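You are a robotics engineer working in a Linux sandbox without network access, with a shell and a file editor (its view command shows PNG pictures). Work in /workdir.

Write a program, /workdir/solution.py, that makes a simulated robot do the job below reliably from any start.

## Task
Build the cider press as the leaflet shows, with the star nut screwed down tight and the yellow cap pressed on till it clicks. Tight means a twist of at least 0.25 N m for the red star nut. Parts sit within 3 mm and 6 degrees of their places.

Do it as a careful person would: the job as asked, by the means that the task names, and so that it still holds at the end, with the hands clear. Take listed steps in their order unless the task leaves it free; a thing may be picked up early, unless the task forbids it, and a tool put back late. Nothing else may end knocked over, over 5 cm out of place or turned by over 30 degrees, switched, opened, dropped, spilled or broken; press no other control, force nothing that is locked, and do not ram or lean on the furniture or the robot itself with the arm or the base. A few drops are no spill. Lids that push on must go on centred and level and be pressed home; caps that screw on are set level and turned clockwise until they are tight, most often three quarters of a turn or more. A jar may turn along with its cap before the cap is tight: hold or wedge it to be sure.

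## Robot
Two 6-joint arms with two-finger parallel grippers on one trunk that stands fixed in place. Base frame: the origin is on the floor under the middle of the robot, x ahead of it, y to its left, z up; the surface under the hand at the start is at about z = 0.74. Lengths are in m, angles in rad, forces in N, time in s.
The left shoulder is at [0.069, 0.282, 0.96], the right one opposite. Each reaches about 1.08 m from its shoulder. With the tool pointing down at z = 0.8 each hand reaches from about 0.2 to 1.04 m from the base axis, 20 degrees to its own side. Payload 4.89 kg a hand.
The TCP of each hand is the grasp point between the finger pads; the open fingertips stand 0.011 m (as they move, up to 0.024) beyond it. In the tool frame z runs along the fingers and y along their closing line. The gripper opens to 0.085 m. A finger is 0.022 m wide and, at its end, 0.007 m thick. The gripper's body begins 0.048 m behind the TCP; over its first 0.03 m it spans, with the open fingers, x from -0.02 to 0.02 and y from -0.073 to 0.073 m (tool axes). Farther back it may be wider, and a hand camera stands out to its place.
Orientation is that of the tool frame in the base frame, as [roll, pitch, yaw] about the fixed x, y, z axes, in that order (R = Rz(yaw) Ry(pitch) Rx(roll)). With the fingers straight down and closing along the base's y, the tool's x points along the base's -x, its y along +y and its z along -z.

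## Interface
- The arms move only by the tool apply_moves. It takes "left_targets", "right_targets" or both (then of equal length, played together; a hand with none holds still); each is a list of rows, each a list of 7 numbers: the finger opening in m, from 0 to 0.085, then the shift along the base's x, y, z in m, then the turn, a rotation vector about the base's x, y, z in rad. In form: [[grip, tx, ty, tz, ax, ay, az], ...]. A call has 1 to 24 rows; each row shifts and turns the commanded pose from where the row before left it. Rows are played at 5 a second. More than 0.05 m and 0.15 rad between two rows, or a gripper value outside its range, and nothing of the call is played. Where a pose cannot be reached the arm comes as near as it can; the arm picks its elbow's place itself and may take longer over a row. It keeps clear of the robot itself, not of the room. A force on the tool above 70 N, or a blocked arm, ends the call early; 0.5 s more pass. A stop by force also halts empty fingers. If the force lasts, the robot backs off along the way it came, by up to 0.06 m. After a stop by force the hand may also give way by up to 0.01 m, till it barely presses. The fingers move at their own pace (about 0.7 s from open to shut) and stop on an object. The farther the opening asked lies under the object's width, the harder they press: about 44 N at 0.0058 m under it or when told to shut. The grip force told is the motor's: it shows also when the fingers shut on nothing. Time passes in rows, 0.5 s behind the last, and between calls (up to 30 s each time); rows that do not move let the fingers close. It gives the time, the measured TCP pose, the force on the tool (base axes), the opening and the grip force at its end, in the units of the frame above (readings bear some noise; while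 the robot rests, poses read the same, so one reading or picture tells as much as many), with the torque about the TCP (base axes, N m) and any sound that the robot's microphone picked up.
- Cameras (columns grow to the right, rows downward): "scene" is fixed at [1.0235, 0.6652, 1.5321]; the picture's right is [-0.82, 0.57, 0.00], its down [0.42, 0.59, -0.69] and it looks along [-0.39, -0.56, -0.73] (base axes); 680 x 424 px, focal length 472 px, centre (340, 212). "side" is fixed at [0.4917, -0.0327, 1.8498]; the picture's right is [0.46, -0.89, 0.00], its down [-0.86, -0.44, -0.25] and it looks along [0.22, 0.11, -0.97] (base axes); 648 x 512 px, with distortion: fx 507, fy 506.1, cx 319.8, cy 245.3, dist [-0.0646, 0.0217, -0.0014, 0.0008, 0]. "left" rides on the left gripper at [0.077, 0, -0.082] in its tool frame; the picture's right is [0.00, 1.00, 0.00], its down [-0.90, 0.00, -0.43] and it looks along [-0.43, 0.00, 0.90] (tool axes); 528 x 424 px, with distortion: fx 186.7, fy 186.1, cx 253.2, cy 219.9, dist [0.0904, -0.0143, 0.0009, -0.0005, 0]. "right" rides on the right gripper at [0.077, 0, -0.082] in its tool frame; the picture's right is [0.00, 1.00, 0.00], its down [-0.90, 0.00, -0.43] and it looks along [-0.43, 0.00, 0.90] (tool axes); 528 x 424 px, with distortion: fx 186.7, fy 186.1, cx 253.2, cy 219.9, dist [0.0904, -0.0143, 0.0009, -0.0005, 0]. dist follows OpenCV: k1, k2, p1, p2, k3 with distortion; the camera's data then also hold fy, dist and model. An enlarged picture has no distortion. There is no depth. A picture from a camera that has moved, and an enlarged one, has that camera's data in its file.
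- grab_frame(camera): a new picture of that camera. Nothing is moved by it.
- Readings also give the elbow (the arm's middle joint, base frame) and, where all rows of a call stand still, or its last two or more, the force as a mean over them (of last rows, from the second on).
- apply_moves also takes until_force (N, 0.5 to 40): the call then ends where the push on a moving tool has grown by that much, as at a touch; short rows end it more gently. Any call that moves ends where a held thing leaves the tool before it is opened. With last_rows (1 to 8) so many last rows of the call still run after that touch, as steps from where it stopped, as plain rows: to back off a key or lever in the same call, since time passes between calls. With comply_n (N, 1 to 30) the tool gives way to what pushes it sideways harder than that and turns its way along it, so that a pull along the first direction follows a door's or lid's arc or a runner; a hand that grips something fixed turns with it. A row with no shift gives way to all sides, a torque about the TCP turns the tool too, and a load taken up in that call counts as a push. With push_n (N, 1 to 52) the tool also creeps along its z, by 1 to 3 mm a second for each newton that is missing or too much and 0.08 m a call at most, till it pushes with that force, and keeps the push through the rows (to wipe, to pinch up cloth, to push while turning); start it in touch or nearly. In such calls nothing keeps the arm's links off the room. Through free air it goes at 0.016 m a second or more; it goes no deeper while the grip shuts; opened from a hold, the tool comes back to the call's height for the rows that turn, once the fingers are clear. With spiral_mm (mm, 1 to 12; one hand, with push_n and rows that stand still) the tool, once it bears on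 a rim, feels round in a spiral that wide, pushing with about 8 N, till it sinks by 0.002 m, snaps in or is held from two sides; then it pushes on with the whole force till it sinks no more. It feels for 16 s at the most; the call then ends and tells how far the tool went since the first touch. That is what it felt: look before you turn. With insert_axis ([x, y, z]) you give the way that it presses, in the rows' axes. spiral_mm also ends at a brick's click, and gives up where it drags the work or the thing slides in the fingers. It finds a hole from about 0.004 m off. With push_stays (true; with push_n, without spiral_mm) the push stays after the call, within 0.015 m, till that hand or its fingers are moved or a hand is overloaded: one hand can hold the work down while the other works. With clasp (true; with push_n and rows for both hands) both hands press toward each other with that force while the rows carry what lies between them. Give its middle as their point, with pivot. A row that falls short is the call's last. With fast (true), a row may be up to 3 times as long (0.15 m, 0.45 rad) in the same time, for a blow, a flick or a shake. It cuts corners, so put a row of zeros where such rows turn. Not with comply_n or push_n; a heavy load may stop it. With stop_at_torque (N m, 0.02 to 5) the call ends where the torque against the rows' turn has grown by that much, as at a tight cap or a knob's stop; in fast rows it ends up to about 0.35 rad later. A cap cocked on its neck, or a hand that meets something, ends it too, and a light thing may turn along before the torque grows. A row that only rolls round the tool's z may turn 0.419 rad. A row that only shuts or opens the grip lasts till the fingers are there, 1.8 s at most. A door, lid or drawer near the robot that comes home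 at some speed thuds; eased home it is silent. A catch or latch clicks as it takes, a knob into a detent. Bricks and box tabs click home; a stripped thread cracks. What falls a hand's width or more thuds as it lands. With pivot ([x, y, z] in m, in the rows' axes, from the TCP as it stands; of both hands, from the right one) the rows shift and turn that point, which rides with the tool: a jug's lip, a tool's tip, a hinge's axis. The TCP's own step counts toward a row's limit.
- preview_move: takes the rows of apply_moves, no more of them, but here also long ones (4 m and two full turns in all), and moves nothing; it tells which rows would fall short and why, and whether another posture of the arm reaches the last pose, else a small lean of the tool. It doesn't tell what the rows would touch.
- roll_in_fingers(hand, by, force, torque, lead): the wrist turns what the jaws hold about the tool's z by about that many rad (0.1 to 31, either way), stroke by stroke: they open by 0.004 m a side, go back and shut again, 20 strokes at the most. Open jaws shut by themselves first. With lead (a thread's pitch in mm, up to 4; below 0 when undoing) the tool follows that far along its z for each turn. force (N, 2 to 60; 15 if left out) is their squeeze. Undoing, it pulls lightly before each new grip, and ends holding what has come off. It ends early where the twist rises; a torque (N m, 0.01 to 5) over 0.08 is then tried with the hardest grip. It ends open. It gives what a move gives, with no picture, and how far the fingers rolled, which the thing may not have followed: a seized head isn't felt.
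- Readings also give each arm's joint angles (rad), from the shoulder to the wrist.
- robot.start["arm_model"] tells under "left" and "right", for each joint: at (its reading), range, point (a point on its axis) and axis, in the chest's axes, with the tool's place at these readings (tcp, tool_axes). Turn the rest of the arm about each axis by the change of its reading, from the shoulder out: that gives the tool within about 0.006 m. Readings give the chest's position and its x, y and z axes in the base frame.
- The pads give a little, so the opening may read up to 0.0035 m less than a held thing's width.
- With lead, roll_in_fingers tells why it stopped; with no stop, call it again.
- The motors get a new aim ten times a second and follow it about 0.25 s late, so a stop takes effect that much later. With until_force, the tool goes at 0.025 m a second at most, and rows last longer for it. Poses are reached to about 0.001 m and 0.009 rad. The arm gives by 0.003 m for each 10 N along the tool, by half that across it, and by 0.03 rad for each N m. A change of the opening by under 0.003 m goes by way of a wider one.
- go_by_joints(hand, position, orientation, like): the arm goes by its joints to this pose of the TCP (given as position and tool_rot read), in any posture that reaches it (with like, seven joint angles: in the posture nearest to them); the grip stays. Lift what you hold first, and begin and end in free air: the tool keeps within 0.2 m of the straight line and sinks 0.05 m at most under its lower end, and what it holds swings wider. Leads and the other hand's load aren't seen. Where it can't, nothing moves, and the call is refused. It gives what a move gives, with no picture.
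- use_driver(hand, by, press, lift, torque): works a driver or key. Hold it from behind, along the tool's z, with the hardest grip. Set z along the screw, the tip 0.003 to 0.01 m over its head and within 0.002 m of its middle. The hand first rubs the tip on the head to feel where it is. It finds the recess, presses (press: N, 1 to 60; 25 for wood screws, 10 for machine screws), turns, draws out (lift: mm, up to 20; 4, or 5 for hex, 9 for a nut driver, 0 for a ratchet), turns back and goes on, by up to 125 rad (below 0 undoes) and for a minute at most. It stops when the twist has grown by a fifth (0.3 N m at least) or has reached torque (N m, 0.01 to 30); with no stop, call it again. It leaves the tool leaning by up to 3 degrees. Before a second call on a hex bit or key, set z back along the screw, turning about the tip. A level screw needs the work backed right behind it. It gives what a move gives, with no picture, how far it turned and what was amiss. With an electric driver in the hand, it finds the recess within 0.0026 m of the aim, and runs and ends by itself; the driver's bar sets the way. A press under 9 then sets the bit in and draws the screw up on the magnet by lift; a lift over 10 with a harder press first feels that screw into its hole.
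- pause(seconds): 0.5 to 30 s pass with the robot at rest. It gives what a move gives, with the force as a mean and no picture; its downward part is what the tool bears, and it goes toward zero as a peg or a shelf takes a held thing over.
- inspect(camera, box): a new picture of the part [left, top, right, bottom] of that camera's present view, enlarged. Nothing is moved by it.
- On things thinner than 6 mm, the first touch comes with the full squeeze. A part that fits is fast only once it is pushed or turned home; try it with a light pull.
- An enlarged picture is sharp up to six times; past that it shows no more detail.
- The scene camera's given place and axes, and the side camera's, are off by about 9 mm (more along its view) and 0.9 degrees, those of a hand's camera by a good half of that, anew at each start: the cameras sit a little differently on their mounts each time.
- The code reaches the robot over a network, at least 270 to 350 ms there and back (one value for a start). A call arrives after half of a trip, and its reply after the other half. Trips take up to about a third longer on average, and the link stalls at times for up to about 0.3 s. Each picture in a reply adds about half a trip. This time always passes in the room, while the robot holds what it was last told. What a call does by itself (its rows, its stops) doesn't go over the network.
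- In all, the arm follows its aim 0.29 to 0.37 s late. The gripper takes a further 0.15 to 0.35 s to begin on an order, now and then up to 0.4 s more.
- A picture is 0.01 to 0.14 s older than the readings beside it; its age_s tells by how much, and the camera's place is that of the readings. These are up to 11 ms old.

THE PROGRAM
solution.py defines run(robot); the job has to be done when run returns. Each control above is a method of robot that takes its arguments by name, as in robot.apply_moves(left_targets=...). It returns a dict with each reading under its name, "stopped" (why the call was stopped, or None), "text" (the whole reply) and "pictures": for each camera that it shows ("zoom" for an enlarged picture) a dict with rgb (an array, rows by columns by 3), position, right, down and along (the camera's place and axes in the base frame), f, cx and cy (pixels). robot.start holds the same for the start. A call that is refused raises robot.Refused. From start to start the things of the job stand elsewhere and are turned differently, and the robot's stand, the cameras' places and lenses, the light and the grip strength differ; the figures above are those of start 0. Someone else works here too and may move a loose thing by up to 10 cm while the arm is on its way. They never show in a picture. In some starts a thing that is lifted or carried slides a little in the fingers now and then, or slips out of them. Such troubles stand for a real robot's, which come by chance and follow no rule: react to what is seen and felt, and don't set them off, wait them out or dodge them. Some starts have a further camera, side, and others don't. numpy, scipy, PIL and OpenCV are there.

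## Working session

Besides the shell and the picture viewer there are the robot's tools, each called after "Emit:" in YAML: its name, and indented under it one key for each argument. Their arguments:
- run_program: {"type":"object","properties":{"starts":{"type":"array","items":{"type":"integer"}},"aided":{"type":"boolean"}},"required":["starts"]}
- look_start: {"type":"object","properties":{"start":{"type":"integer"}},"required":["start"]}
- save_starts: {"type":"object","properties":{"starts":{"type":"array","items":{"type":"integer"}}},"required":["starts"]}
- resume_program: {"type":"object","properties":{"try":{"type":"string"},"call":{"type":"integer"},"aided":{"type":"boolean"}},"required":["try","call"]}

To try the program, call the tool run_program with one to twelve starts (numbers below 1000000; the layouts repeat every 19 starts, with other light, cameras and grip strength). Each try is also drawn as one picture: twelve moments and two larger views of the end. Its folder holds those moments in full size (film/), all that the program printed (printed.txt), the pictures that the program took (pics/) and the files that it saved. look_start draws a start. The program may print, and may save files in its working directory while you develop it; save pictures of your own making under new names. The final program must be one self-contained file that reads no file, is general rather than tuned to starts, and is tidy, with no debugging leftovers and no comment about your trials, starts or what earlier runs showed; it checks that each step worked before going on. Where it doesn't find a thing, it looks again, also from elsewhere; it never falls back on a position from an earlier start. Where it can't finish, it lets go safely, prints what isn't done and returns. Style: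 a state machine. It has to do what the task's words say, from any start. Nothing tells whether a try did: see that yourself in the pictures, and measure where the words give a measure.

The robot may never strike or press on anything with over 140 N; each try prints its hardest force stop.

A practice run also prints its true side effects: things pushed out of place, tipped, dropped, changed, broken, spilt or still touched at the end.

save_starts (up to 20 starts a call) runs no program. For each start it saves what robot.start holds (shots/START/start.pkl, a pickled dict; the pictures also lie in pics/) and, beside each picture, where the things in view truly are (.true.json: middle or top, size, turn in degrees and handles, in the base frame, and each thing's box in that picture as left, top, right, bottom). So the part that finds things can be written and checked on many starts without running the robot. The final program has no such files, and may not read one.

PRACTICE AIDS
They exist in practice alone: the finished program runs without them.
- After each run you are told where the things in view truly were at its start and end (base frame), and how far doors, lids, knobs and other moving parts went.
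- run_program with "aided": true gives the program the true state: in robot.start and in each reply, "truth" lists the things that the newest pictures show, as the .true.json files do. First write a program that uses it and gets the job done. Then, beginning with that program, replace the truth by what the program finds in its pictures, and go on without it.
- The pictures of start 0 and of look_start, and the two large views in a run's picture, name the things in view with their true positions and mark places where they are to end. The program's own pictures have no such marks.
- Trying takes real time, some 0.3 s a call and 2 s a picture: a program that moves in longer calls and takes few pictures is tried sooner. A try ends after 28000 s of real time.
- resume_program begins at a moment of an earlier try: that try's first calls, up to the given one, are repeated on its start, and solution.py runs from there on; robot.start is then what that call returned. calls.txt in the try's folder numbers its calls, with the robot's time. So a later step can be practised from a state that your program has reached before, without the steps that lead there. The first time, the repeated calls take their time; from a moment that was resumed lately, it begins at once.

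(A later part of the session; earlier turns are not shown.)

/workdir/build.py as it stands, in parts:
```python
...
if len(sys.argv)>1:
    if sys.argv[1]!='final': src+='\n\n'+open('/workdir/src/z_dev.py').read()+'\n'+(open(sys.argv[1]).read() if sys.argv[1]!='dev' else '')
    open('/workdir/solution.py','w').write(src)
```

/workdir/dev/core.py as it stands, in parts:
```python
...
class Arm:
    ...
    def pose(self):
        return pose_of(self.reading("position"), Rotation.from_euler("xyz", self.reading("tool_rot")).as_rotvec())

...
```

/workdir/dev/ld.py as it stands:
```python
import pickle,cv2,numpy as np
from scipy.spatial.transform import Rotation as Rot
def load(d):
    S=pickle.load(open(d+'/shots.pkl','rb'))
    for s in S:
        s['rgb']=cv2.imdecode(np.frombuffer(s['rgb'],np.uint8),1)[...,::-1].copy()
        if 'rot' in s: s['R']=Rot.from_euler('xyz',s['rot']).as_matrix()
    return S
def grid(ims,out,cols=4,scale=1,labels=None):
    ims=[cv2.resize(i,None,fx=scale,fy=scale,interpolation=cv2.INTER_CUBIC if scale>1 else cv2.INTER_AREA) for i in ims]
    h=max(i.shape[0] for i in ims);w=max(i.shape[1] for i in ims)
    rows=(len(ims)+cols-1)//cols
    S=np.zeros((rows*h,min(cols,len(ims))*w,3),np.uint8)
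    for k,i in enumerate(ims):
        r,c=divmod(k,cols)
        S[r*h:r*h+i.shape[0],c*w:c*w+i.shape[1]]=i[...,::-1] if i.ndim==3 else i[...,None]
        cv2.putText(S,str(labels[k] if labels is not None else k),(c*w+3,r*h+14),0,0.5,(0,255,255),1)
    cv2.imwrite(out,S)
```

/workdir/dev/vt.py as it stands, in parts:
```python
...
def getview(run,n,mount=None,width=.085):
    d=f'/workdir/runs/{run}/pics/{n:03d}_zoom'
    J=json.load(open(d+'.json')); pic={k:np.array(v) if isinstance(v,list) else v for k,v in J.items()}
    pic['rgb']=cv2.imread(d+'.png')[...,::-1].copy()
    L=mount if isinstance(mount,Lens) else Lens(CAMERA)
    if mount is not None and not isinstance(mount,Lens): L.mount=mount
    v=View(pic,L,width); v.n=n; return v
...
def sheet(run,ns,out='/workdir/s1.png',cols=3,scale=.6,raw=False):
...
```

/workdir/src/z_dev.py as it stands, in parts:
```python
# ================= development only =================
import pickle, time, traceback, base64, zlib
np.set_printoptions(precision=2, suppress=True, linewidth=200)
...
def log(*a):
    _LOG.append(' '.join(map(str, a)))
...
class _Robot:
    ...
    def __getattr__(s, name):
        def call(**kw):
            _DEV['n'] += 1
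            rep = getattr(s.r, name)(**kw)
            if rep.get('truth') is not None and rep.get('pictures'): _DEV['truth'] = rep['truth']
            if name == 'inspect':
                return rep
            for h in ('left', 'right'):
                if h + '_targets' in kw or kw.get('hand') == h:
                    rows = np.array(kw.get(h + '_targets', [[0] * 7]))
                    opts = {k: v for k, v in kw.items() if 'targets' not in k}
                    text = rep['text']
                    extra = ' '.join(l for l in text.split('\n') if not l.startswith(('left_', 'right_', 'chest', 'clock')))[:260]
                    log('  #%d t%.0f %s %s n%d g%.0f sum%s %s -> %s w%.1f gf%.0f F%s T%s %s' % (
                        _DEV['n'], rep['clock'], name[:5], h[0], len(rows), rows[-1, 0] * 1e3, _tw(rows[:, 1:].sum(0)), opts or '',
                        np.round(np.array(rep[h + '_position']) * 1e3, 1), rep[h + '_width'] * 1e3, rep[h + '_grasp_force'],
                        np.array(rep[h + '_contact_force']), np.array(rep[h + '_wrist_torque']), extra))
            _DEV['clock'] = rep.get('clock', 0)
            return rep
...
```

```bash
cd /workdir && clean(){ sed -E 's/The (left|right)[^.]*joints allow[^$]*//; s/ +/ /g'; }; awk '/== pick star nut/,0' runs/006_start5/log.txt | cut -c1-330 | head -120
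```

```text
== pick star nut  #76 t195 cpu30
  plan right tilt 0 w76 early 25.0
  #77 t201 apply r n23 g85 sum(-58.1 -411.2 -170.1 | 9.8 -11.5 -57.9)  -> [ 496.1 -436.5  809.7] w85.3 gf0 F[-0.2 -0.5  0.4] T[ 0.04 -0.02 -0.01] right joints allow a turn about the tool's z of: [3.491, -2.443]
  #78 fit NUT s0.75 n268 [497.9 -438.4 740.0 y11.6 l0.0] d(1.2 -0.8 0.0 | 0.0 0.0 0.1) 
  #79 t203 apply r n1 g85 sum(1.8 -1.9 -16.7 | -0.0 0.2 0.2)  -> [ 497.7 -439.4  793.8] w85.3 gf0 F[ 0.3  0.  -0.2] T[-0.02 -0.01  0.  ] right joints allow a turn about the tool's z of: [3.491, -2.443]
  #80 t205 apply r n1 g85 sum(0.0 0.0 -27.0 | 0.0 0.0 0.0) {'until_force': 8} -> [ 497.8 -439.   765.6] w85.3 gf0 F[ 0.5 -0.2  0.3] T[ 0.   -0.02  0.  ] right joints allow a turn about the tool's z of: [3.491, -2.443]
  #81 t207 apply r n1 g0 sum(0.0 0.0 0.0 | 0.0 0.0 0.0)  -> [ 497.6 -438.9  765.9] w76.1 gf37 F[-0.1  0.6  0.5] T[-0.05  0.01 -0.02] right joints allow a turn about the tool's z of: [3.491, -2.443]
  #82 t208 apply r n4 g0 sum(0.0 0.0 30.0 | 0.0 -0.0 -0.0)  -> [ 497.6 -439.4  795.8] w76.1 gf38 F[-0.2  0.3 -1.9] T[-0.01  0.    0.01] right joints allow a turn about the tool's z of: [3.491, -2.443]
== place star nut  #82 t208 cpu30
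  #83 t215 apply r n23 g0 sum(55.3 408.7 196.3 | -0.1 -0.0 -12.0)  -> [551.1 -30.5 993.5] w76.1 gf37 F[ 0.2 -0.3 -1.8] T[ 0.01 -0.02  0.  ] right joints allow a turn about the tool's z of: [2.443, -3.491]
  #84 fit NUT s0.63 n265 [552.3 -31.1 967.3 y-0.3 l0.4] d(0.1 -0.0 0.0 | -0.0 0.2 -0.3) 
  #84 fit NUT s0.63 n265 [552.1 -31.1 967.3 y-0.2 l1.1] d(0.0 -0.0 0.1 | -0.0 0.9 -0.4) 
  #84 fit PAN+3 s0.70 n558 [553.2 -30.7 740.2 y-90.5 l0.0] d(-0.1 -0.0 0.0 | -0.0 0.0 0.1) truth-fit [-1.5  0.6 -0.2] yaw -90.0 tilt 0
  #85 t217 apply r n1 g0 sum(1.7 -0.2 -8.4 | 0.2 -0.5 -0.2)  -> [553.9 -31.1 985.5] w76.1 gf38 F[ 0.1 -0.7 -1.5] T[-0.01 -0.01 -0.05] right joints allow a turn about the tool's z of: [2.443, -3.491]
  #86 t221 apply r n12 g0 sum(0.0 0.0 -66.9 | 0.0 0.0 0.0) {'until_force': 6} -> [554.6 -30.4 957.7] w76.1 gf38 F[-3.1  2.8 -1.2] T[ 0.03 -0.03  0.  ] right joints allow a turn about the tool's z of: [2.443, -3.491] stopped in row 12 (right hand): the force on the tool changed by as much as was asked; the commanded pose now lies
     height 19.6 off (1.8 0.4 19.6 | 0.2 -0.1 0.1)
== screw star nut  #86 t221 cpu32
  #87 t223 apply r n8 g0 sum(0.0 0.0 0.0 | 0.0 0.0 -122.3) {'push_n': 5, 'stop_at_torque': 0.2} -> [551.5 -32.  957.4] w76.1 gf38 F[-12.1  -4.7   4. ] T[ 0.   -0.07  0.07] right joints allow a turn about the tool's z of: [0.349, -5.585]
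  #88 t226 apply r n1 g85 sum(0.0 0.0 0.0 | 0.0 0.0 0.0)  -> [551.3 -32.3 957.3] w85.0 gf0 F[1.1 0.2 0.5] T[0.   0.01 0.02] right joints allow a turn about the tool's z of: [0.349, -5.585]
  #89 t227 apply r n1 g85 sum(0.0 0.0 18.0 | 0.0 0.0 0.0)  -> [555.2 -30.3 974.2] w85.0 gf0 F[0.3 0.  0.2] T[ 0.03 -0.02  0.01] right joints allow a turn about the tool's z of: [0.349, -5.585]
  #90 t230 apply r n13 g85 sum(0.0 0.0 0.0 | 0.0 0.0 270.0)  -> [555.  -31.4 974.1] w85.0 gf0 F[-0.3 -0.4  0. ] T[ 0.02 -0.04  0.  ] right joints allow a turn about the tool's z of: [5.061, -0.873]
  #91 fit NUT s0.70 n269 [552.2 -30.0 931.6 y147.0 l0.4] d(1.2 2.7 0.2 | -0.0 -0.0 -0.4) 
  #92 t232 apply r n3 g85 sum(-2.4 1.4 -16.6 | -0.3 -0.0 -0.5)  -> [551.9 -30.2 957.4] w85.0 gf0 F[0.2 0.2 0.4] T[-0.01  0.02  0.01] right joints allow a turn about the tool's z of: [5.061, -0.873]
  #93 t235 apply r n1 g0 sum(0.0 0.0 0.0 | 0.0 0.0 0.0)  -> [551.9 -30.3 957.7] w76.1 gf38 F[-3.2 -2.3  0.2] T[ 0.01 -0.02  0.04] right joints allow a turn about the tool's z of: [5.061, -0.873]
  #94 t239 apply r n16 g0 sum(0.0 0.0 0.0 | 0.0 0.0 -269.3) {'push_n': 5, 'stop_at_torque': 0.2} -> [552.2 -31.1 956.4] w76.1 gf37 F[-1.5 -5.   4.1] T[0.07 0.07 0.03] right joints allow a turn about the tool's z of: [0.349, -5.585]
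  #95 t241 apply r n1 g85 sum(0.0 0.0 0.0 | 0.0 0.0 0.0)  -> [552.2 -31.2 956.4] w85.2 gf0 F[-1.7  0.4 -0.6] T[-0.01  0.03  0.  ] right joints allow a turn about the tool's z of: [0.349, -5.585]
  #96 t242 apply r n1 g85 sum(0.0 0.0 18.0 | 0.0 0.0 0.0)  -> [553.4 -29.9 970.8] w85.2 gf0 F[ 0.6 -0.3 -0.7] T[-0.01 -0.02  0.01] right joints allow a turn about the tool's z of: [0.349, -5.585]
  #97 t245 apply r n13 g85 sum(0.0 0.0 0.0 | 0.0 0.0 270.0)  -> [553.1 -30.  972.7] w85.2 gf0 F[ 0.   0.1 -0.4] T[-0.03 -0.02  0.  ] right joints allow a turn about the tool's z of: [5.061, -0.873]
  #98 fit NUT s0.71 n262 [552.4 -30.0 930.4 y147.7 l0.4] d(0.2 1.3 -0.1 | -0.0 0.0 0.1) 
  #99 t247 apply r n3 g85 sum(-0.6 -0.3 -16.4 | 0.6 -0.4 0.1)  -> [551.9 -31.  955.5] w85.2 gf0 F[0.  0.1 0.2] T[0.04 0.01 0.02] right joints allow a turn about the tool's z of: [5.061, -0.873]
  #100 t249 apply r n1 g0 sum(0.0 0.0 0.0 | 0.0 0.0 0.0)  -> [552.4 -30.4 956. ] w76.1 gf38 F[3.1 3.1 1.9] T[-0.04  0.05 -0.01] right joints allow a turn about the tool's z of: [5.061, -0.873]
  #101 t254 apply r n16 g0 sum(0.0 0.0 0.0 | 0.0 0.0 -270.3) {'push_n': 5, 'stop_at_torque': 0.2} -> [552.4 -30.5 954.8] w76.1 gf37 F[2.1 3.  4.5] T[-0.07  0.03  0.07] right joints allow a turn about the tool's z of: [0.349, -5.585]
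  #102 t255 apply r n1 g85 sum(0.0 0.0 0.0 | 0.0 0.0 0.0)  -> [552.4 -30.5 954.8] w85.0 gf0 F[0.7 1.  0. ] T[ 0.01  0.   -0.01] right joints allow a turn about the tool's z of: [0.349, -5.585]
  #103 t256 apply r n1 g85 sum(0.0 0.0 18.0 | -0.0 0.0 -0.0)  -> [552.1 -32.3 970.1] w85.0 gf0 F[-0.2  0.5  0.5] T[-0.01  0.01  0.  ] right joints allow a turn about the tool's z of: [0.349, -5.585]
  #104 t260 apply r n13 g85 sum(0.0 0.0 0.0 | 0.0 0.0 270.0)  -> [551.8 -31.2 970.1] w85.0 gf0 F[-0.6  0.8  0.3] T[-0.01 -0.02  0.  ] right joints allow a turn about the tool's z of: [5.061, -0.873]
  #105 fit NUT s0.70 n263 [552.1 -29.8 928.9 y147.7 l0.3] d(-0.1 0.8 -0.0 | -0.0 -0.0 0.1) 
  #106 t262 apply r n3 g85 sum(0.6 1.0 -15.3 | 0.1 0.3 0.1)  -> [552.7 -30.5 955.7] w85.0 gf0 F[-0.2  0.2 -0.3] T[ 0.03  0.   -0.01] right joints allow a turn about the tool's z of: [5.061, -0.873]
  #107 t264 apply r n1 g0 sum(0.0 0.0 0.0 | 0.0 0.0 0.0)  -> [552.5 -30.6 955.8] w75.9 gf37 F[-0.6  0.4  0.6] T[ 0.01 -0.02 -0.01] right joints allow a turn about the tool's z of: [5.061, -0.873]
  #108 t268 apply r n16 g0 sum(0.0 0.0 0.0 | 0.0 0.0 -270.4) {'push_n': 5, 'stop_at_torque': 0.2} -> [552.6 -30.5 954.3] w75.9 gf38 F[-0.6 -0.8  4.6] T[0.   0.03 0.  ] right joints allow a turn about the tool's z of: [0.349, -5.585]
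  #109 t270 apply r n1 g85 sum(0.0 0.0 0.0 | 0.0 0.0 0.0)  -> [552.6 -30.5 954.4] w85.1 gf0 F[-0.5 -0.3  0.4] T[ 0.01 -0.01 -0.02] right joints allow a turn about the tool's z of: [0.349, -5.585]
  #110 t272 apply r n1 g85 sum(0.0 0.0 18.0 | -0.0 0.0 -0.0)  -> [552.6 -30.4 969.5] w85.1 gf0 F[-0.1  0.8  0.1] T[-0.03  0.02 -0.02] right joints allow a turn about the tool's z of: [0.349, -5.585]
  #111 t275 apply r n13 g85 sum(0.0 0.0 0.0 | 0.0 0.0 270.0)  -> [552.2 -30.1 970.1] w85.1 gf0 F[-0.7  0.6  1.5] T[ 0.03 -0.01  0.01] right joints allow a turn about the tool's z of: [5.061, -0.873]
  #112 fit NUT s0.71 n261 [552.2 -30.0 927.4 y147.7 l0.4] d(-0.0 0.8 -1.1 | 0.0 -0.0 0.6) 
  #113 t277 apply r n3 g85 sum(0.4 -0.1 -16.8 | -0.4 0.3 0.3)  -> [552.4 -29.8 952.8] w85.1 gf0 F[ 0.4  0.  -0.1] T[ 0.   -0.01 -0.01] right joints allow a turn about the tool's z of: [5.061, -0.873]
  #114 t279 apply r n1 g0 sum(0.0 0.0 0.0 | 0.0 0.0 0.0)  -> [552.2 -30.2 953. ] w75.9 gf37 F[-0.2 -0.1  0.8] T[ 0.02 -0.02  0.03] right joints allow a turn about the tool's z of: [5.061, -0.873]
  #115 t283 apply r n16 g0 sum(0.0 0.0 0.0 | 0.0 0.0 -270.2) {'push_n': 5, 'stop_at_torque': 0.2} -> [552.3 -30.9 951.9] w75.9 gf37 F[-4.4 -2.   4.5] T[ 0.04 -0.01  0.02] right joints allow a turn about the tool's z of: [0.349, -5.585]
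  #116 t285 apply r n1 g85 sum(0.0 0.0 0.0 | 0.0 0.0 0.0)  -> [552.3 -30.9 951.9] w84.9 gf0 F[ 0.2  0.5 -0.1] T[ 0.01  0.   -0.02] right joints allow a turn about the tool's z of: [0.349, -5.585]
  #117 t286 apply r n1 g85 sum(0.0 0.0 18.0 | 0.0 -0.0 0.0)  -> [552.4 -30.8 966.6] w84.9 gf0 F[ 0.4 -0.4  0.2] T[0.   0.01 0.  ] right joints allow a turn about the tool's z of: [0.349, -5.585]
  #118 t290 apply r n13 g85 sum(0.0 0.0 0.0 | 0.0 0.0 270.0)  -> [552.3 -30.1 967.4] w84.9 gf0 F[ 0.5 -0.5  0. ] T[ 0.03 -0.03  0.  ] right joints allow a turn about the tool's z of: [5.061, -0.873]
  #119 fit NUT s0.71 n261 [552.3 -30.1 926.4 y147.8 l0.4] d(0.1 1.2 0.4 | 0.0 -0.0 0.3) 
  #120 t292 apply r n3 g85 sum(0.2 -0.0 -15.1 | -0.5 -0.6 0.4)  -> [553.  -30.4 952.2] w84.9 gf0 F[ 0.3 -0.2 -0.7] T[-0.01  0.   -0.02] right joints allow a turn about the tool's z of: [5.061, -0.873]
  #121 t294 apply r n1 g0 sum(0.0 0.0 0.0 | 0.0 0.0 0.0)  -> [552.7 -30.7 952.5] w75.9 gf38 F[-0.6 -4.8 -0.2] T[ 0.04 -0.05  0.03] right joints allow a turn about the tool's z of: [5.061, -0.873]
  #122 t298 apply r n16 g0 sum(0.0 0.0 0.0 | 0.0 0.0 -270.3) {'push_n': 5, 'stop_at_torque': 0.2} -> [552.5 -30.4 951.1] w75.9 gf37 F[-2.1 -2.5  2.8] T[ 0.01 -0.02  0.05] right joints allow a turn about the tool's z of: [0.349, -5.585]
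  #123 t300 apply r n1 g85 sum(0.0 0.0 0.0 | 0.0 0.0 0.0)  -> [552.5 -30.4 951.1] w85.2 gf0 F[-1.4  0.4  0.5] T[ 0.   -0.02 -0.02] right joints allow a turn about the tool's z of: [0.349, -5.585]
  #124 t301 apply r n1 g85 sum(0.0 0.0 18.0 | -0.0 -0.0 -0.0)  -> [552.8 -28.9 968. ] w85.2 gf0 F[-0.2 -0.1  0.3] T[ 0.01 -0.01  0.  ] right joints allow a turn about the tool's z of: [0.349, -5.585]
  #125 t304 apply r n13 g85 sum(0.0 0.0 0.0 | 0.0 0.0 270.0)  -> [553.8 -30.2 968.3] w85.2 gf0 F[-0.3  0.7  0.4] T[-0.03  0.    0.01] right joints allow a turn about the tool's z of: [5.061, -0.873]
  #126 fit NUT s0.71 n253 [552.2 -30.1 924.9 y146.9 l0.7] d(-0.4 0.4 -0.2 | -0.0 0.0 -0.4) 
  #127 t307 apply r n3 g85 sum(-1.7 -0.2 -17.4 | 0.7 -0.5 -0.5)  -> [551.8 -29.5 950.1] w85.2 gf0 F[ 0.  -0.1  0.4] T[-0.01  0.02  0.02] right joints allow a turn about the tool's z of: [5.061, -0.873]
  #128 t309 apply r n1 g0 sum(0.0 0.0 0.0 | 0.0 0.0 0.0)  -> [551.5 -30.  950.4] w76.1 gf37 F[-3.  -2.2  0.8] T[ 0.03 -0.07  0.  ] right joints allow a turn about the tool's z of: [5.061, -0.873]
  #129 t313 apply r n16 g0 sum(0.0 0.0 0.0 | 0.0 0.0 -269.4) {'push_n': 5, 'stop_at_torque': 0.2} -> [551.9 -31.4 949. ] w76.1 gf38 F[-1.4 -6.8  5.2] T[0.05 0.08 0.06] right joints allow a turn about the tool's z of: [0.349, -5.585]
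  #130 t315 apply r n1 g85 sum(0.0 0.0 0.0 | 0.0 0.0 0.0)  -> [551.9 -31.5 949. ] w85.3 gf0 F[-0.5  0.5  0. ] T[-0.01  0.03  0.01] right joints allow a turn about the tool's z of: [0.349, -5.585]
  #131 t316 apply r n1 g85 sum(0.0 0.0 18.0 | 0.0 -0.0 0.0)  -> [552.2 -29.8 966.1] w85.3 gf0 F[-0.6  0.2  0.1] T[ 0.03 -0.03  0.01] right joints allow a turn about the tool's z of: [0.349, -5.585]
  #132 t319 apply r n13 g85 sum(0.0 0.0 0.0 | 0.0 0.0 270.0)  -> [552.2 -28.7 965.8] w85.3 gf0 F[-0.4 -0.9 -0.2] T[-0.03  0.02  0.  ] right joints allow a turn about the tool's z of: [5.061, -0.873]
  #133 fit NUT s0.71 n253 [552.0 -29.7 923.5 y147.7 l0.6] d(0.4 1.8 0.5 | -0.0 -0.0 0.2) 
  #134 t321 apply r n3 g85 sum(0.1 -1.5 -16.3 | 0.5 0.8 0.3)  -> [552.6 -31.4 949.4] w85.3 gf0 F[-0.1  0.   0.5] T[-0.01  0.01 -0.02] right joints allow a turn about the tool's z of: [5.061, -0.873]
  #135 t324 apply r n1 g0 sum(0.0 0.0 0.0 | 0.0 0.0 0.0)  -> [552.7 -30.9 949.9] w76.0 gf38 F[2.  1.3 1.7] T[ 0.19 -0.21  0.03] right joints allow a turn about the tool's z of: [5.061, -0.873]
  #136 t328 apply r n16 g0 sum(0.0 0.0 0.0 | 0.0 0.0 -271.0) {'push_n': 5, 'stop_at_torque': 0.2} -> [553.  -30.  948.8] w76.0 gf38 F[2.2 2.3 5.4] T[0.15 0.24 0.08] right joints allow a turn about the tool's z of: [0.349, -5.585]
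  #137 t330 apply r n1 g85 sum(0.0 0.0 0.0 | 0.0 0.0 0.0)  -> [553.  -30.  948.9] w85.1 gf0 F[-0.3  0.  -0.7] T[ 0.03 -0.01  0.01] right joints allow a turn about the tool's z of: [0.349, -5.585]
  #138 t331 apply r n1 g85 sum(0.0 0.0 18.0 | 0.0 0.0 -0.0)  -> [551.9 -30.8 963.5] w85.1 gf0 F[ 0.7 -0.2 -0.1] T[ 0.01  0.02 -0.02] right joints allow a turn about the tool's z of: [0.349, -5.585]
  #139 t334 apply r n13 g85 sum(0.0 0.0 0.0 | 0.0 0.0 270.0)  -> [552.4 -31.9 964. ] w85.1 gf0 F[ 0.1 -0.7 -0.1] T[ 0.01 -0.02  0.02] right joints allow a turn about the tool's z of: [5.061, -0.873]
  #140 fit NUT s0.69 n258 [551.8 -30.0 922.2 y147.2 l0.8] d(-0.6 0.2 -0.7 | -0.0 -0.0 0.2) 
  #141 t336 apply r n3 g85 sum(0.0 1.6 -15.8 | -0.4 0.7 0.1)  -> [551.8 -29.4 947.8] w85.1 gf0 F[-0.3 -0.1  0. ] T[0.   0.03 0.  ] right joints allow a turn about the tool's z of: [5.061, -0.873]
  #142 t338 apply r n1 g0 sum(0.0 0.0 0.0 | 0.0 0.0 0.0)  -> [551.6 -29.8 948.2] w76.1 gf38 F[-0.5  0.  -0.5] T[ 0.   -0.04  0.  ] right joints allow a turn about the tool's z of: [5.061, -0.873]
  #143 t341 apply r n16 g0 sum(0.0 0.0 0.0 | 0.0 0.0 -269.8) {'push_n': 5, 'stop_at_torque': 0.2} -> [552.6 -30.4 946.4] w76.5 gf38 F[-3.   0.7 -0.6] T[ 0.13  0.04 -0.16] right joints allow a turn about the tool's z of: [2.618, -3.316] stopped in row 10 (right hand): the torque grew by the amount asked; the commanded pose is now
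  #144 t343 apply r n20 g0 sum(0.0 0.0 0.0 | 0.0 0.0 -17.2) {'stop_at_torque': 0.15} -> [552.6 -30.4 946.4] w76.5 gf38 F[-0.4  0.   0. ] T[ 0.02 -0.06 -0.22] right joints allow a turn about the tool's z of: [2.618, -3.316] stopped in row 3 (right hand): the torque grew by the amount asked; the commanded pose is now the measured 
  #145 t344 apply r n20 g0 sum(0.0 0.0 0.0 | 0.0 0.0 -17.2) {'stop_at_torque': 0.15} -> [552.6 -30.4 946.4] w76.5 gf38 F[-0.1  0.3  0.1] T[ 0.01  0.02 -0.16] right joints allow a turn about the tool's z of: [2.618, -3.316] stopped in row 3 (right hand): the torque grew by the amount asked; the commanded pose is now the measured 
  #146 t345 apply r n20 g0 sum(0.0 0.0 0.0 | 0.0 0.0 -17.2) {'stop_at_torque': 0.15} -> [552.6 -30.4 946.4] w76.5 gf37 F[-0.2  0.2  0.5] T[ 0.   -0.03 -0.14] right joints allow a turn about the tool's z of: [2.618, -3.316] stopped in row 3 (right hand): the torque grew by the amount asked; the commanded pose is now the measured 
  #147 t347 apply r n20 g0 sum(0.0 0.0 0.0 | 0.0 0.0 -17.2) {'stop_at_torque': 0.15} -> [552.6 -30.4 946.4] w76.5 gf38 F[-0.6  0.1 -0.3] T[ 0.01 -0.01 -0.17] right joints allow a turn about the tool's z of: [2.618, -3.316] stopped in row 3 (right hand): the torque grew by the amount asked; the commanded pose is now the measured 
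== release star nut  #147 t347 cpu33
  #148 t348 apply r n1 g85 sum(0.0 0.0 0.0 | 0.0 0.0 0.0)  -> [552.7 -30.4 946.4] w85.0 gf0 F[-0.5 -0.8 -0.4] T[-0.03 -0.06  0.  ] right joints allow a turn about the tool's z of: [2.618, -3.316]
  #149 t350 apply r n5 g85 sum(0.0 0.0 50.0 | 0.0 -0.0 -0.0)  -> [552.8 -30.3 996.1] w85.0 gf0 F[-0.1  0.   0.3] T[-0.01  0.    0.05] right joints allow a turn about the tool's z of: [2.618, -3.316]
== check star nut  #149 t350 cpu33
  #150 fit NUT s0.18 n248 [553.2 -30.1 917.1 y7.1 l0.4] d(0.1 0.6 5.0 | -0.4 -0.1 1.1) 
== next_step star nut  #150 t350 cpu33
== pick yellow cap  #150 t350 cpu33
  plan right tilt 0 w20 early 0.0
  #151 t356 apply r n19 g34 sum(-158.7 373.4 -179.2 | -0.4 0.8 54.4)  -> [392.9 342.1 816.1] w33.7 gf0 F[-0.5  0.   0.6] T[0.   0.01 0.01] right joints allow a turn about the tool's z of: [2.967, -2.967]
  #152 fit CAP s0.65 n52 [393.6 340.5 740.0 y-0.0 l0.0] d(-0.5 -2.6 -0.0 | 0.0 -0.0 -0.0) 
  #153 t358 apply r n1 g34 sum(0.7 -1.6 -17.2 | 0.0 0.0 -0.1)  -> [394.1 341.7 798.3] w33.7 gf0 F[-0.2  0.   0.3] T[-0.01  0.03  0.01] right joints allow a turn about the tool's z of: [2.967, -2.967]
  #154 t360 apply r n1 g34 sum(0.0 0.0 -27.0 | 0.0 0.0 0.0) {'until_force': 8} -> [394.  340.1 771.4] w33.7 gf0 F[ 0.9  0.1 -0.2] T[-0.02 -0.01 -0.04] right joints allow a turn about the tool's z of: [2.967, -2.967]
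  #155 t362 apply r n1 g0 sum(0.0 0.0 0.0 | 0.0 0.0 0.0)  -> [394.  340.2 771.8] w19.7 gf38 F[0.5 0.4 0.9] T[0.03 0.03 0.03] right joints allow a turn about the tool's z of: [2.967, -2.967]
  #156 t364 apply r n4 g0 sum(0.0 0.0 30.0 | 0.0 -0.0 0.0)  -> [393.6 340.8 802.1] w19.7 gf38 F[ 0.3  0.6 -0.5] T[-0.03  0.01 -0.01] right joints allow a turn about the tool's z of: [2.967, -2.967]
== place yellow cap  #156 t364 cpu34
  #157 t369 apply r n19 g0 sum(159.5 -371.6 195.9 | 0.0 0.0 -30.5)  -> [554.6 -31.2 998.3] w19.7 gf38 F[-0.7  0.   0.3] T[ 0.   -0.01 -0.03] right joints allow a turn about the tool's z of: [2.967, -2.967]
  #158 fit CAP s0.37 n39 [556.1 -31.5 966.1 y29.4 l0.2] d(-0.7 -0.6 -0.0 | -0.0 -0.1 -0.0) 
  #158 fit CAP s0.44 n41 [559.7 -28.5 961.7 y29.4 l1.6] d(-4.9 0.3 4.4 | -0.1 -1.6 -0.0) 
  #158 fit PAN+4 s0.52 n746 [553.0 -30.6 740.2 y-90.7 l0.0] d(-0.1 0.1 0.0 | -0.0 0.0 -0.2) truth-fit [-1.4  0.5 -0.2] yaw -91.0 tilt 0
  #159 t371 apply r n1 g0 sum(-5.3 -1.8 -2.8 | -0.8 1.3 -0.1)  -> [549.2 -32.9 996.4] w19.7 gf37 F[-0.5 -0.2 -0.1] T[0.01 0.01 0.  ] right joints allow a turn about the tool's z of: [2.967, -2.967]
  #160 t373 apply r n13 g0 sum(0.0 0.0 -64.4 | 0.0 0.0 0.0) {'until_force': 6} -> [548.6 -31.8 988. ] w19.7 gf38 F[0.  0.8 1.9] T[ 0.01 -0.03  0.05] right joints allow a turn about the tool's z of: [2.967, -2.967] stopped in row 7 (right hand): the force on the tool changed by as much as was asked; the commanded pose now lies on
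     height 11.5 off (-0.6 1.3 11.5 | 0.2 -0.1 0.0)
  #161 t374 apply r n1 g0 sum(0.0 0.1 0.5 | -0.0 0.0 -0.0)  -> [548.6 -31.8 988.1] w19.7 gf38 F[-0.2 -0.7  0.8] T[-0.05  0.    0.03] right joints allow a turn about the tool's z of: [2.967, -2.967]
  #162 t376 apply r n7 g0 sum(0.0 0.0 -56.1 | 0.0 0.0 0.0) {'until_force': 6} -> [548.6 -31.8 988.1] w19.7 gf38 F[1.1 0.6 1. ] T[-0.03  0.    0.01] right joints allow a turn about the tool's z of: [2.967, -2.967] stopped in row 2 (right hand): the force on the tool changed by as much as was asked; the commanded pose now lies on 
     height 11.6 off (-0.6 1.3 11.6 | 0.2 -0.1 0.0)
  #163 t377 apply r n1 g0 sum(0.2 0.1 0.5 | -0.0 0.0 -0.0)  -> [549.3 -31.3 988.1] w19.7 gf38 F[ 0.2 -0.6  0.8] T[ 0.   -0.02 -0.02] right joints allow a turn about the tool's z of: [2.967, -2.967]
  #164 t378 apply r n7 g0 sum(0.0 0.0 -56.1 | 0.0 0.0 0.0) {'until_force': 6} -> [550.3 -31.1 986.9] w19.7 gf38 F[1.1 1.3 1.7] T[ 0.02 -0.02 -0.03] right joints allow a turn about the tool's z of: [2.967, -2.967] stopped in row 2 (right hand): the force on the tool changed by as much as was asked; the commanded pose now lies on 
     height 10.4 off (1.1 2.0 10.4 | 0.2 -0.1 0.0)
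  #165 t379 apply r n1 g0 sum(0.2 0.2 0.5 | -0.0 0.0 -0.0)  -> [550.3 -31.2 987. ] w19.7 gf38 F[0.1 0.3 0.8] T[ 0.04 -0.07  0.04] right joints allow a turn about the tool's z of: [2.967, -2.967]
  #166 t380 apply r n7 g0 sum(0.0 0.0 -55.0 | 0.0 0.0 0.0) {'until_force': 6} -> [550.6 -30.9 986.2] w19.7 gf38 F[3.6 1.  2. ] T[ 0.06 -0.07  0.02] right joints allow a turn about the tool's z of: [2.967, -2.967] stopped in row 2 (right hand): the force on the tool changed by as much as was asked; the commanded pose now lies on 
     height 9.8 off (1.5 2.3 9.8 | 0.3 -0.3 0.0)
  #167 t382 apply r n1 g0 sum(0.6 0.2 0.5 | 0.0 -0.0 -0.0)  -> [550.2 -30.4 986.6] w19.7 gf38 F[ 1.4 -1.4  1.7] T[-0.04 -0.05  0.02] right joints allow a turn about the tool's z of: [2.967, -2.967]
  #168 t383 apply r n2 g0 sum(-0.9 -2.6 9.9 | -0.2 0.2 -0.0)  -> [548.8 -33.8 995.7] w19.7 gf38 F[ 0.1 -0.2  0.3] T[ 0.02 -0.02  0.04] right joints allow a turn about the tool's z of: [2.967, -2.967]
  #169 fit CAP s0.45 n39 [552.8 -31.8 959.1 y29.4 l0.3] d(0.5 -0.1 0.2 | -0.1 0.1 0.0) 
  #169 fit CAP s0.44 n40 [553.6 -31.1 957.3 y29.4 l0.4] d(-0.6 0.0 2.0 | -0.2 -0.1 -0.0) 
  #169 fit PAN+4 s0.54 n688 [553.1 -30.6 740.2 y-90.9 l0.0] d(0.1 0.0 0.0 | -0.0 0.0 -0.2) truth-fit [-1.5  0.4 -0.2] yaw -91.0 tilt 0
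  #170 t385 apply r n1 g0 sum(0.9 1.2 0.0 | -0.3 -0.1 -0.3)  -> [549.5 -32.9 995.7] w19.7 gf38 F[ 0.5  0.8 -0.9] T[ 0.02 -0.01 -0.01] right joints allow a turn about the tool's z of: [2.967, -2.967]
  #171 t387 apply r n12 g0 sum(0.0 0.0 -63.5 | 0.0 0.0 0.0) {'until_force': 6} -> [549.7 -33.  988.2] w19.7 gf38 F[-0.8 -0.4  1.8] T[ 0.02 -0.03  0.03] right joints allow a turn about the tool's z of: [2.967, -2.967] stopped in row 7 (right hand): the force on the tool changed by as much as was asked; the commanded pose now lies
     height 11.5 off (-0.2 -0.5 11.5 | -0.0 0.4 -0.2)
  #172 t388 apply r n1 g0 sum(-0.1 -0.1 0.5 | 0.0 0.0 0.0)  -> [549.6 -33.  988.2] w19.7 gf38 F[0.4 0.2 1.2] T[ 0.01 -0.05  0.02] right joints allow a turn about the tool's z of: [2.967, -2.967]
  #173 t390 apply r n7 g0 sum(0.0 0.0 -56.0 | 0.0 0.0 0.0) {'until_force': 6} -> [549.7 -33.  988.2] w19.7 gf38 F[0.1 0.1 1.8] T[0.04 0.02 0.03] right joints allow a turn about the tool's z of: [2.967, -2.967] stopped in row 2 (right hand): the force on the tool changed by as much as was asked; the commanded pose now lies on the
     height 11.5 off (-0.2 -0.5 11.5 | -0.0 0.4 -0.2)
```

```bash
cd /workdir && python3 - <<'E'
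import re
s=open('dev/vt.py').read()
s=s.replace("""    d=f'/workdir/runs/{run}/pics/{n:03d}_zoom'
""","""    calls=[int(l.split()[0]) for l in open(f'/workdir/runs/{run}/calls.txt') if 'inspect' in l]
    files=sorted(glob.glob(f'/workdir/runs/{run}/pics/*_zoom.json'),key=lambda p:int(p.split('/')[-1].split('_')[0]))
    d=files[calls.index(n)-(len(calls)-len(files))][:-5]
""")
open('dev/vt.py','w').write(s)
s=open('src/z_dev.py').read()
s=s.replace("""extra = ' '.join(l for l in text.split('\\n') if not l.startswith(('left_', 'right_', 'chest', 'clock')))[:260]""",
"""extra = ' '.join(l for l in text.split('\\n') if not l.startswith(('left_', 'right_', 'chest', 'clock')) and 'joints allow' not in l)
                    extra = extra.replace('the force on the tool changed by as much as was asked', 'FORCE').replace('the torque grew by the amount asked', 'TORQUE').replace('stopped in ', '')
                    extra = re.sub(r'; the commanded pose[^.]*?(\\.\\s|$)', ' ', re.sub(r'\\((left|right) hand\\)', '', extra))[:200]""").replace("import pickle,","import re, pickle,")
open('src/z_dev.py','w').write(s)
E
cat > lg.sh <<'E'
#!/bin/bash
# lg.sh run from to
awk "/$2/,/${3:-ZZZZ}/" /workdir/runs/$1/log.txt | sed -E "s/(left|right) joints allow a turn about the tool's z of: \[[^]]*\]//; s/the force on the tool changed by as much as was asked/FORCE/; s/the torque grew by the amount asked/TORQUE/; s/; the commanded pose.*//; s/stopped in //; s/\((left|right) hand\)//; s/-0\.0\b/0/g; s/\b0\.0\b/0/g; s/ +/ /g; s/apply //"
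E
chmod +x lg.sh; ./lg.sh 006_start5 '#171 ' | tail -n +12 | cut -c1-190 | tail -22; ./lg.sh 006_start1 '== screw' | grep -v "g85" | cut -c1-190 | tail -32; cd dev; python3 -c "
from vt import *
sheet('006_start5',[84,140,150,158,169],cols=3,scale=.55)"
```

```text
 #194 t416 r n1 g0 sum(0.2 0.2 0.5 | 0 0 0) -> [549.7 -30.5 987.1] w19.7 gf38 F[ 1.5 -0.1 0.4] T[0. 0.02 0.01] 
 #195 t418 r n7 g0 sum(0 0 -54.7 | 0 0 0) {'until_force': 6} -> [550.8 -30.4 986.2] w19.7 gf38 F[ 0.7 -0.7 1. ] T[-0.04 -0.05 0.04] row 2 : FORCE
 height 9.3 off (1.0 2.3 9.3 | 0.4 0.1 -0.1)
 #196 t419 r n1 g0 sum(0.1 -0.1 0.5 | 0 0 0) -> [550.3 -30.9 986.7] w19.7 gf37 F[1.5 0.9 1.4] T[ 0.03 -0.08 0.02] 
 #197 t420 r n7 g0 sum(0 0 -54.3 | 0 0 0) {'until_force': 6} -> [551.5 -31.1 985.2] w19.7 gf38 F[ 3.6 2.2 -1.4] T[ 0.1 -0.11 -0.01] row 2 : FORCE
 height 8.3 off (1.8 1.7 8.3 | 0.5 0 -0.1)
 #198 t421 r n1 g0 sum(0.6 0.4 0.5 | 0 0 0) -> [550.9 -31.4 986.3] w19.7 gf38 F[0.2 0.7 1.3] T[ 0.04 -0.01 -0.01] 
 #199 t423 r n7 g0 sum(0 0 -53.9 | 0 0 0) {'until_force': 6} -> [551.4 -30.9 979.1] w19.7 gf37 F[ 3.6 2.5 -0.2] T[ 0.11 -0.1 0. ] row 6 : FORCE
 height 2.3 off (1.9 1.9 2.3 | 0.6 -0.4 -0.2)
== press yellow cap #199 t423 cpu37
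 #200 t425 r n5 g0 sum(0 0 0 | 0 0 0) {'push_n': 8} -> [551.4 -30.7 978.7] w19.7 gf38 F[3.2 1.4 8.5] T[ 0.05 -0.08 0.02] 
 #201 t427 r n5 g0 sum(0 0 0 | 0 0 0) {'push_n': 15} -> [551.7 -30.7 977.8] w19.7 gf38 F[ 4.9 0.7 15. ] T[ 0.13 -0.06 0.01] heard: snap
 #202 t429 r n5 g0 sum(0 0 0 | 0 0 0) {'push_n': 22} -> [551.7 -30.7 977.8] w19.7 gf38 F[ 3.7 0.2 23. ] T[ 0.1 -0.06 0.03] 
 #203 t431 r n5 g0 sum(0 0 0 | 0 0 0) {'push_n': 30} -> [551.7 -30.7 977.7] w19.7 gf38 F[ 2.2 -1. 29. ] T[0.12 0. 0.04] 
== release yellow cap #203 t431 cpu37
 #204 t433 r n1 g34 sum(0 0 0 | 0 0 0) -> [551.7 -30.8 977.7] w33.6 gf0 F[ 0.2 0.3 -0.1] T[ 0. -0.03 0. ] 
 #205 t435 r n5 g34 sum(0 0 50.0 | 0 0 0) -> [ 548.9 -30.5 1013.7] w33.6 gf0 F[ 0. -0.4 -0.1] T[0.01 0.01 0.02] 
== check yellow cap #205 t435 cpu37
 #206 fit CAP s0.60 n52 [553.9 -30.1 945.2 y29.0 l0.3] d(0.6 0.5 5.1 | 0.2 0.3 0) 
== next_step yellow cap #206 t435 cpu37
== finish yellow cap #206 t435 cpu37
 #207 t441 r n21 g34 sum(-148.9 -649.5 146.3 | 0.3 -1.4 -57.5) -> [ 400.5 -678.6 1159.5] w33.6 gf0 F[-0.8 -1. 0.3] T[0.03 0.03 0.03] 
 #138 fit NUT s0.74 n257 [719.5 20.2 925.0 y145.1 l0.3] d(0.6 1.1 -1.0 | 0 0 0.3) 
 #140 t338 r n1 g0 sum(0 0 0 | 0 0 0) -> [718.6 20.2 951.2] w76.1 gf21 F[-0.3 1. 0.6] T[-0.03 0.03 -0.01] 
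 #141 t342 r n16 g0 sum(0 0 0 | 0 0 -270.4) {'push_n': 5, 'stop_at_torque': 0.2} -> [718.8 18.6 949.8] w76.1 gf21 F[-1.7 -5.7 4.2] T[-0.01 0.07 0.04] 
 #145 fit NUT s0.74 n255 [719.8 20.2 923.7 y144.9 l0.6] d(1.1 1.7 -0.3 | 0 0 0.3) 
 #147 t354 r n1 g0 sum(0 0 0 | 0 0 0) -> [719.1 20.2 949. ] w75.8 gf21 F[0.2 0.4 0.5] T[-0.05 -0.02 0. ] 
 #148 t356 r n16 g0 sum(0 0 0 | 0 0 -269.7) {'push_n': 5, 'stop_at_torque': 0.2} -> [720.4 19.9 948. ] w75.8 gf21 F[ 0. -0.7 0.3] T[-0.01 -0.02 -0.32] row 9 : TORQUE
 #149 t358 r n20 g0 sum(0 0 0 | 0 0 -17.2) {'stop_at_torque': 0.15} -> [720.4 19.9 948. ] w75.8 gf21 F[-0.1 -0.3 -0.3] T[-0.02 -0.01 -0.28] row 3 : TORQUE
 #150 t359 r n20 g0 sum(0 0 0 | 0 0 -17.2) {'stop_at_torque': 0.15} -> [720.4 19.9 948. ] w75.8 gf21 F[-0.5 -0.2 -0.7] T[-0.01 -0.01 -0.23] row 3 : TORQUE
 #151 t361 r n20 g0 sum(0 0 0 | 0 0 -17.2) {'stop_at_torque': 0.15} -> [720.4 19.9 948. ] w75.8 gf21 F[ 0.6 -0.3 0.3] T[-0.01 0. -0.23] row 3 : TORQUE
 #152 t362 r n20 g0 sum(0 0 0 | 0 0 -17.2) {'stop_at_torque': 0.15} -> [720.4 19.9 948. ] w75.8 gf21 F[0.2 0.6 1. ] T[ 0.02 -0.03 -0.21] row 3 : TORQUE
== release star nut #152 t362 cpu33
== check star nut #154 t366 cpu33
 #155 fit NUT s0.69 n257 [721.3 19.4 922.8 y28.2 l1.1] d(0.7 0.4 9.0 | -0.7 0.8 -0.7) 
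== next_step star nut #155 t366 cpu33
== pick yellow cap #155 t366 cpu33
 plan left tilt 15 w20 early 0
 #158 t379 l n15 g34 sum(386.0 -147.7 -110.8 | 3.4 -7.1 -26.1) -> [ 787.2 535.1 1048.1] w33.7 gf0 F[ 0.8 -0.4 -0.4] T[-0.04 0. 0.01] 
 #159 t383 l n14 g34 sum(134.1 -430.4 -230.8 | -2.1 -6.7 -22.7) -> [920.4 102.9 821.7] w33.7 gf0 F[ 0.1 -0.4 -0.2] T[-0.01 0. 0.02] 
 #160 fit CAP s0.61 n52 [923.8 101.3 740.0 y0.0 l0.0] d(-0.1 -0.2 0 | 0 0 0) 
 #161 t385 l n1 g34 sum(-0.4 -0.2 -20.8 | 0.2 -0.1 -0.3) -> [919.2 103.1 800.7] w33.7 gf0 F[-0.9 -0.2 -0.3] T[0.01 0.01 0.02] 
 #162 t387 l n1 g34 sum(0 0 -27.0 | 0 0 0) {'until_force': 8} -> [918.1 102.8 771.4] w33.7 gf0 F[-0.2 0.1 0.5] T[ 0. -0.02 -0.01] 
 #163 t388 l n1 g0 sum(0 0 0 | 0 0 0) -> [918.1 102.9 771.4] w19.9 gf21 F[-0.5 -0.9 0.1] T[-0.01 0.01 0.03] 
 #164 t390 l n4 g0 sum(0 0 30.0 | 0 0 0) -> [919.6 103.1 801.7] w19.9 gf21 F[ 0.3 0.9 -0.5] T[0.03 0.01 0. ] 
== place yellow cap #164 t390 cpu35
 #165 t395 l n17 g0 sum(-204.2 -81.3 197.5 | -0.3 0.1 -7.6) -> [ 719.7 21.6 1027.9] w0.1 gf17 F[ 0.1 -0.1 -0.2] T[ 0. 0.01 -0.03] heard: thud row 16 : the held thing left the tool
PRINT yellow cap: the left hand lost what it held
== recover yellow cap #165 t395 cpu35
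 #166 t396 l n1 g12 sum(0 0 0 | 0 0 0) -> [ 720.3 21.8 1026.7] w11.9 gf0 F[ 0.3 -0.4 0.2] T[0. 0.02 0.01] 
 #167 t398 l n4 g12 sum(0 0 60.0 | 0 0 0) -> [ 719.6 21.8 1086.4] w11.9 gf0 F[-0.7 0.2 -1.3] T[ 0. 0. -0.02] 
== next_step yellow cap #167 t398 cpu35
== finish yellow cap #167 t398 cpu35
 #168 t404 l n24 g12 sum(-319.6 658.2 73.6 | -0.1 13.7 56.4) -> [ 399.4 681.2 1158.8] w11.9 gf0 F[ 0. 0.8 -0.6] T[ 0.02 -0.01 -0.01] 
```

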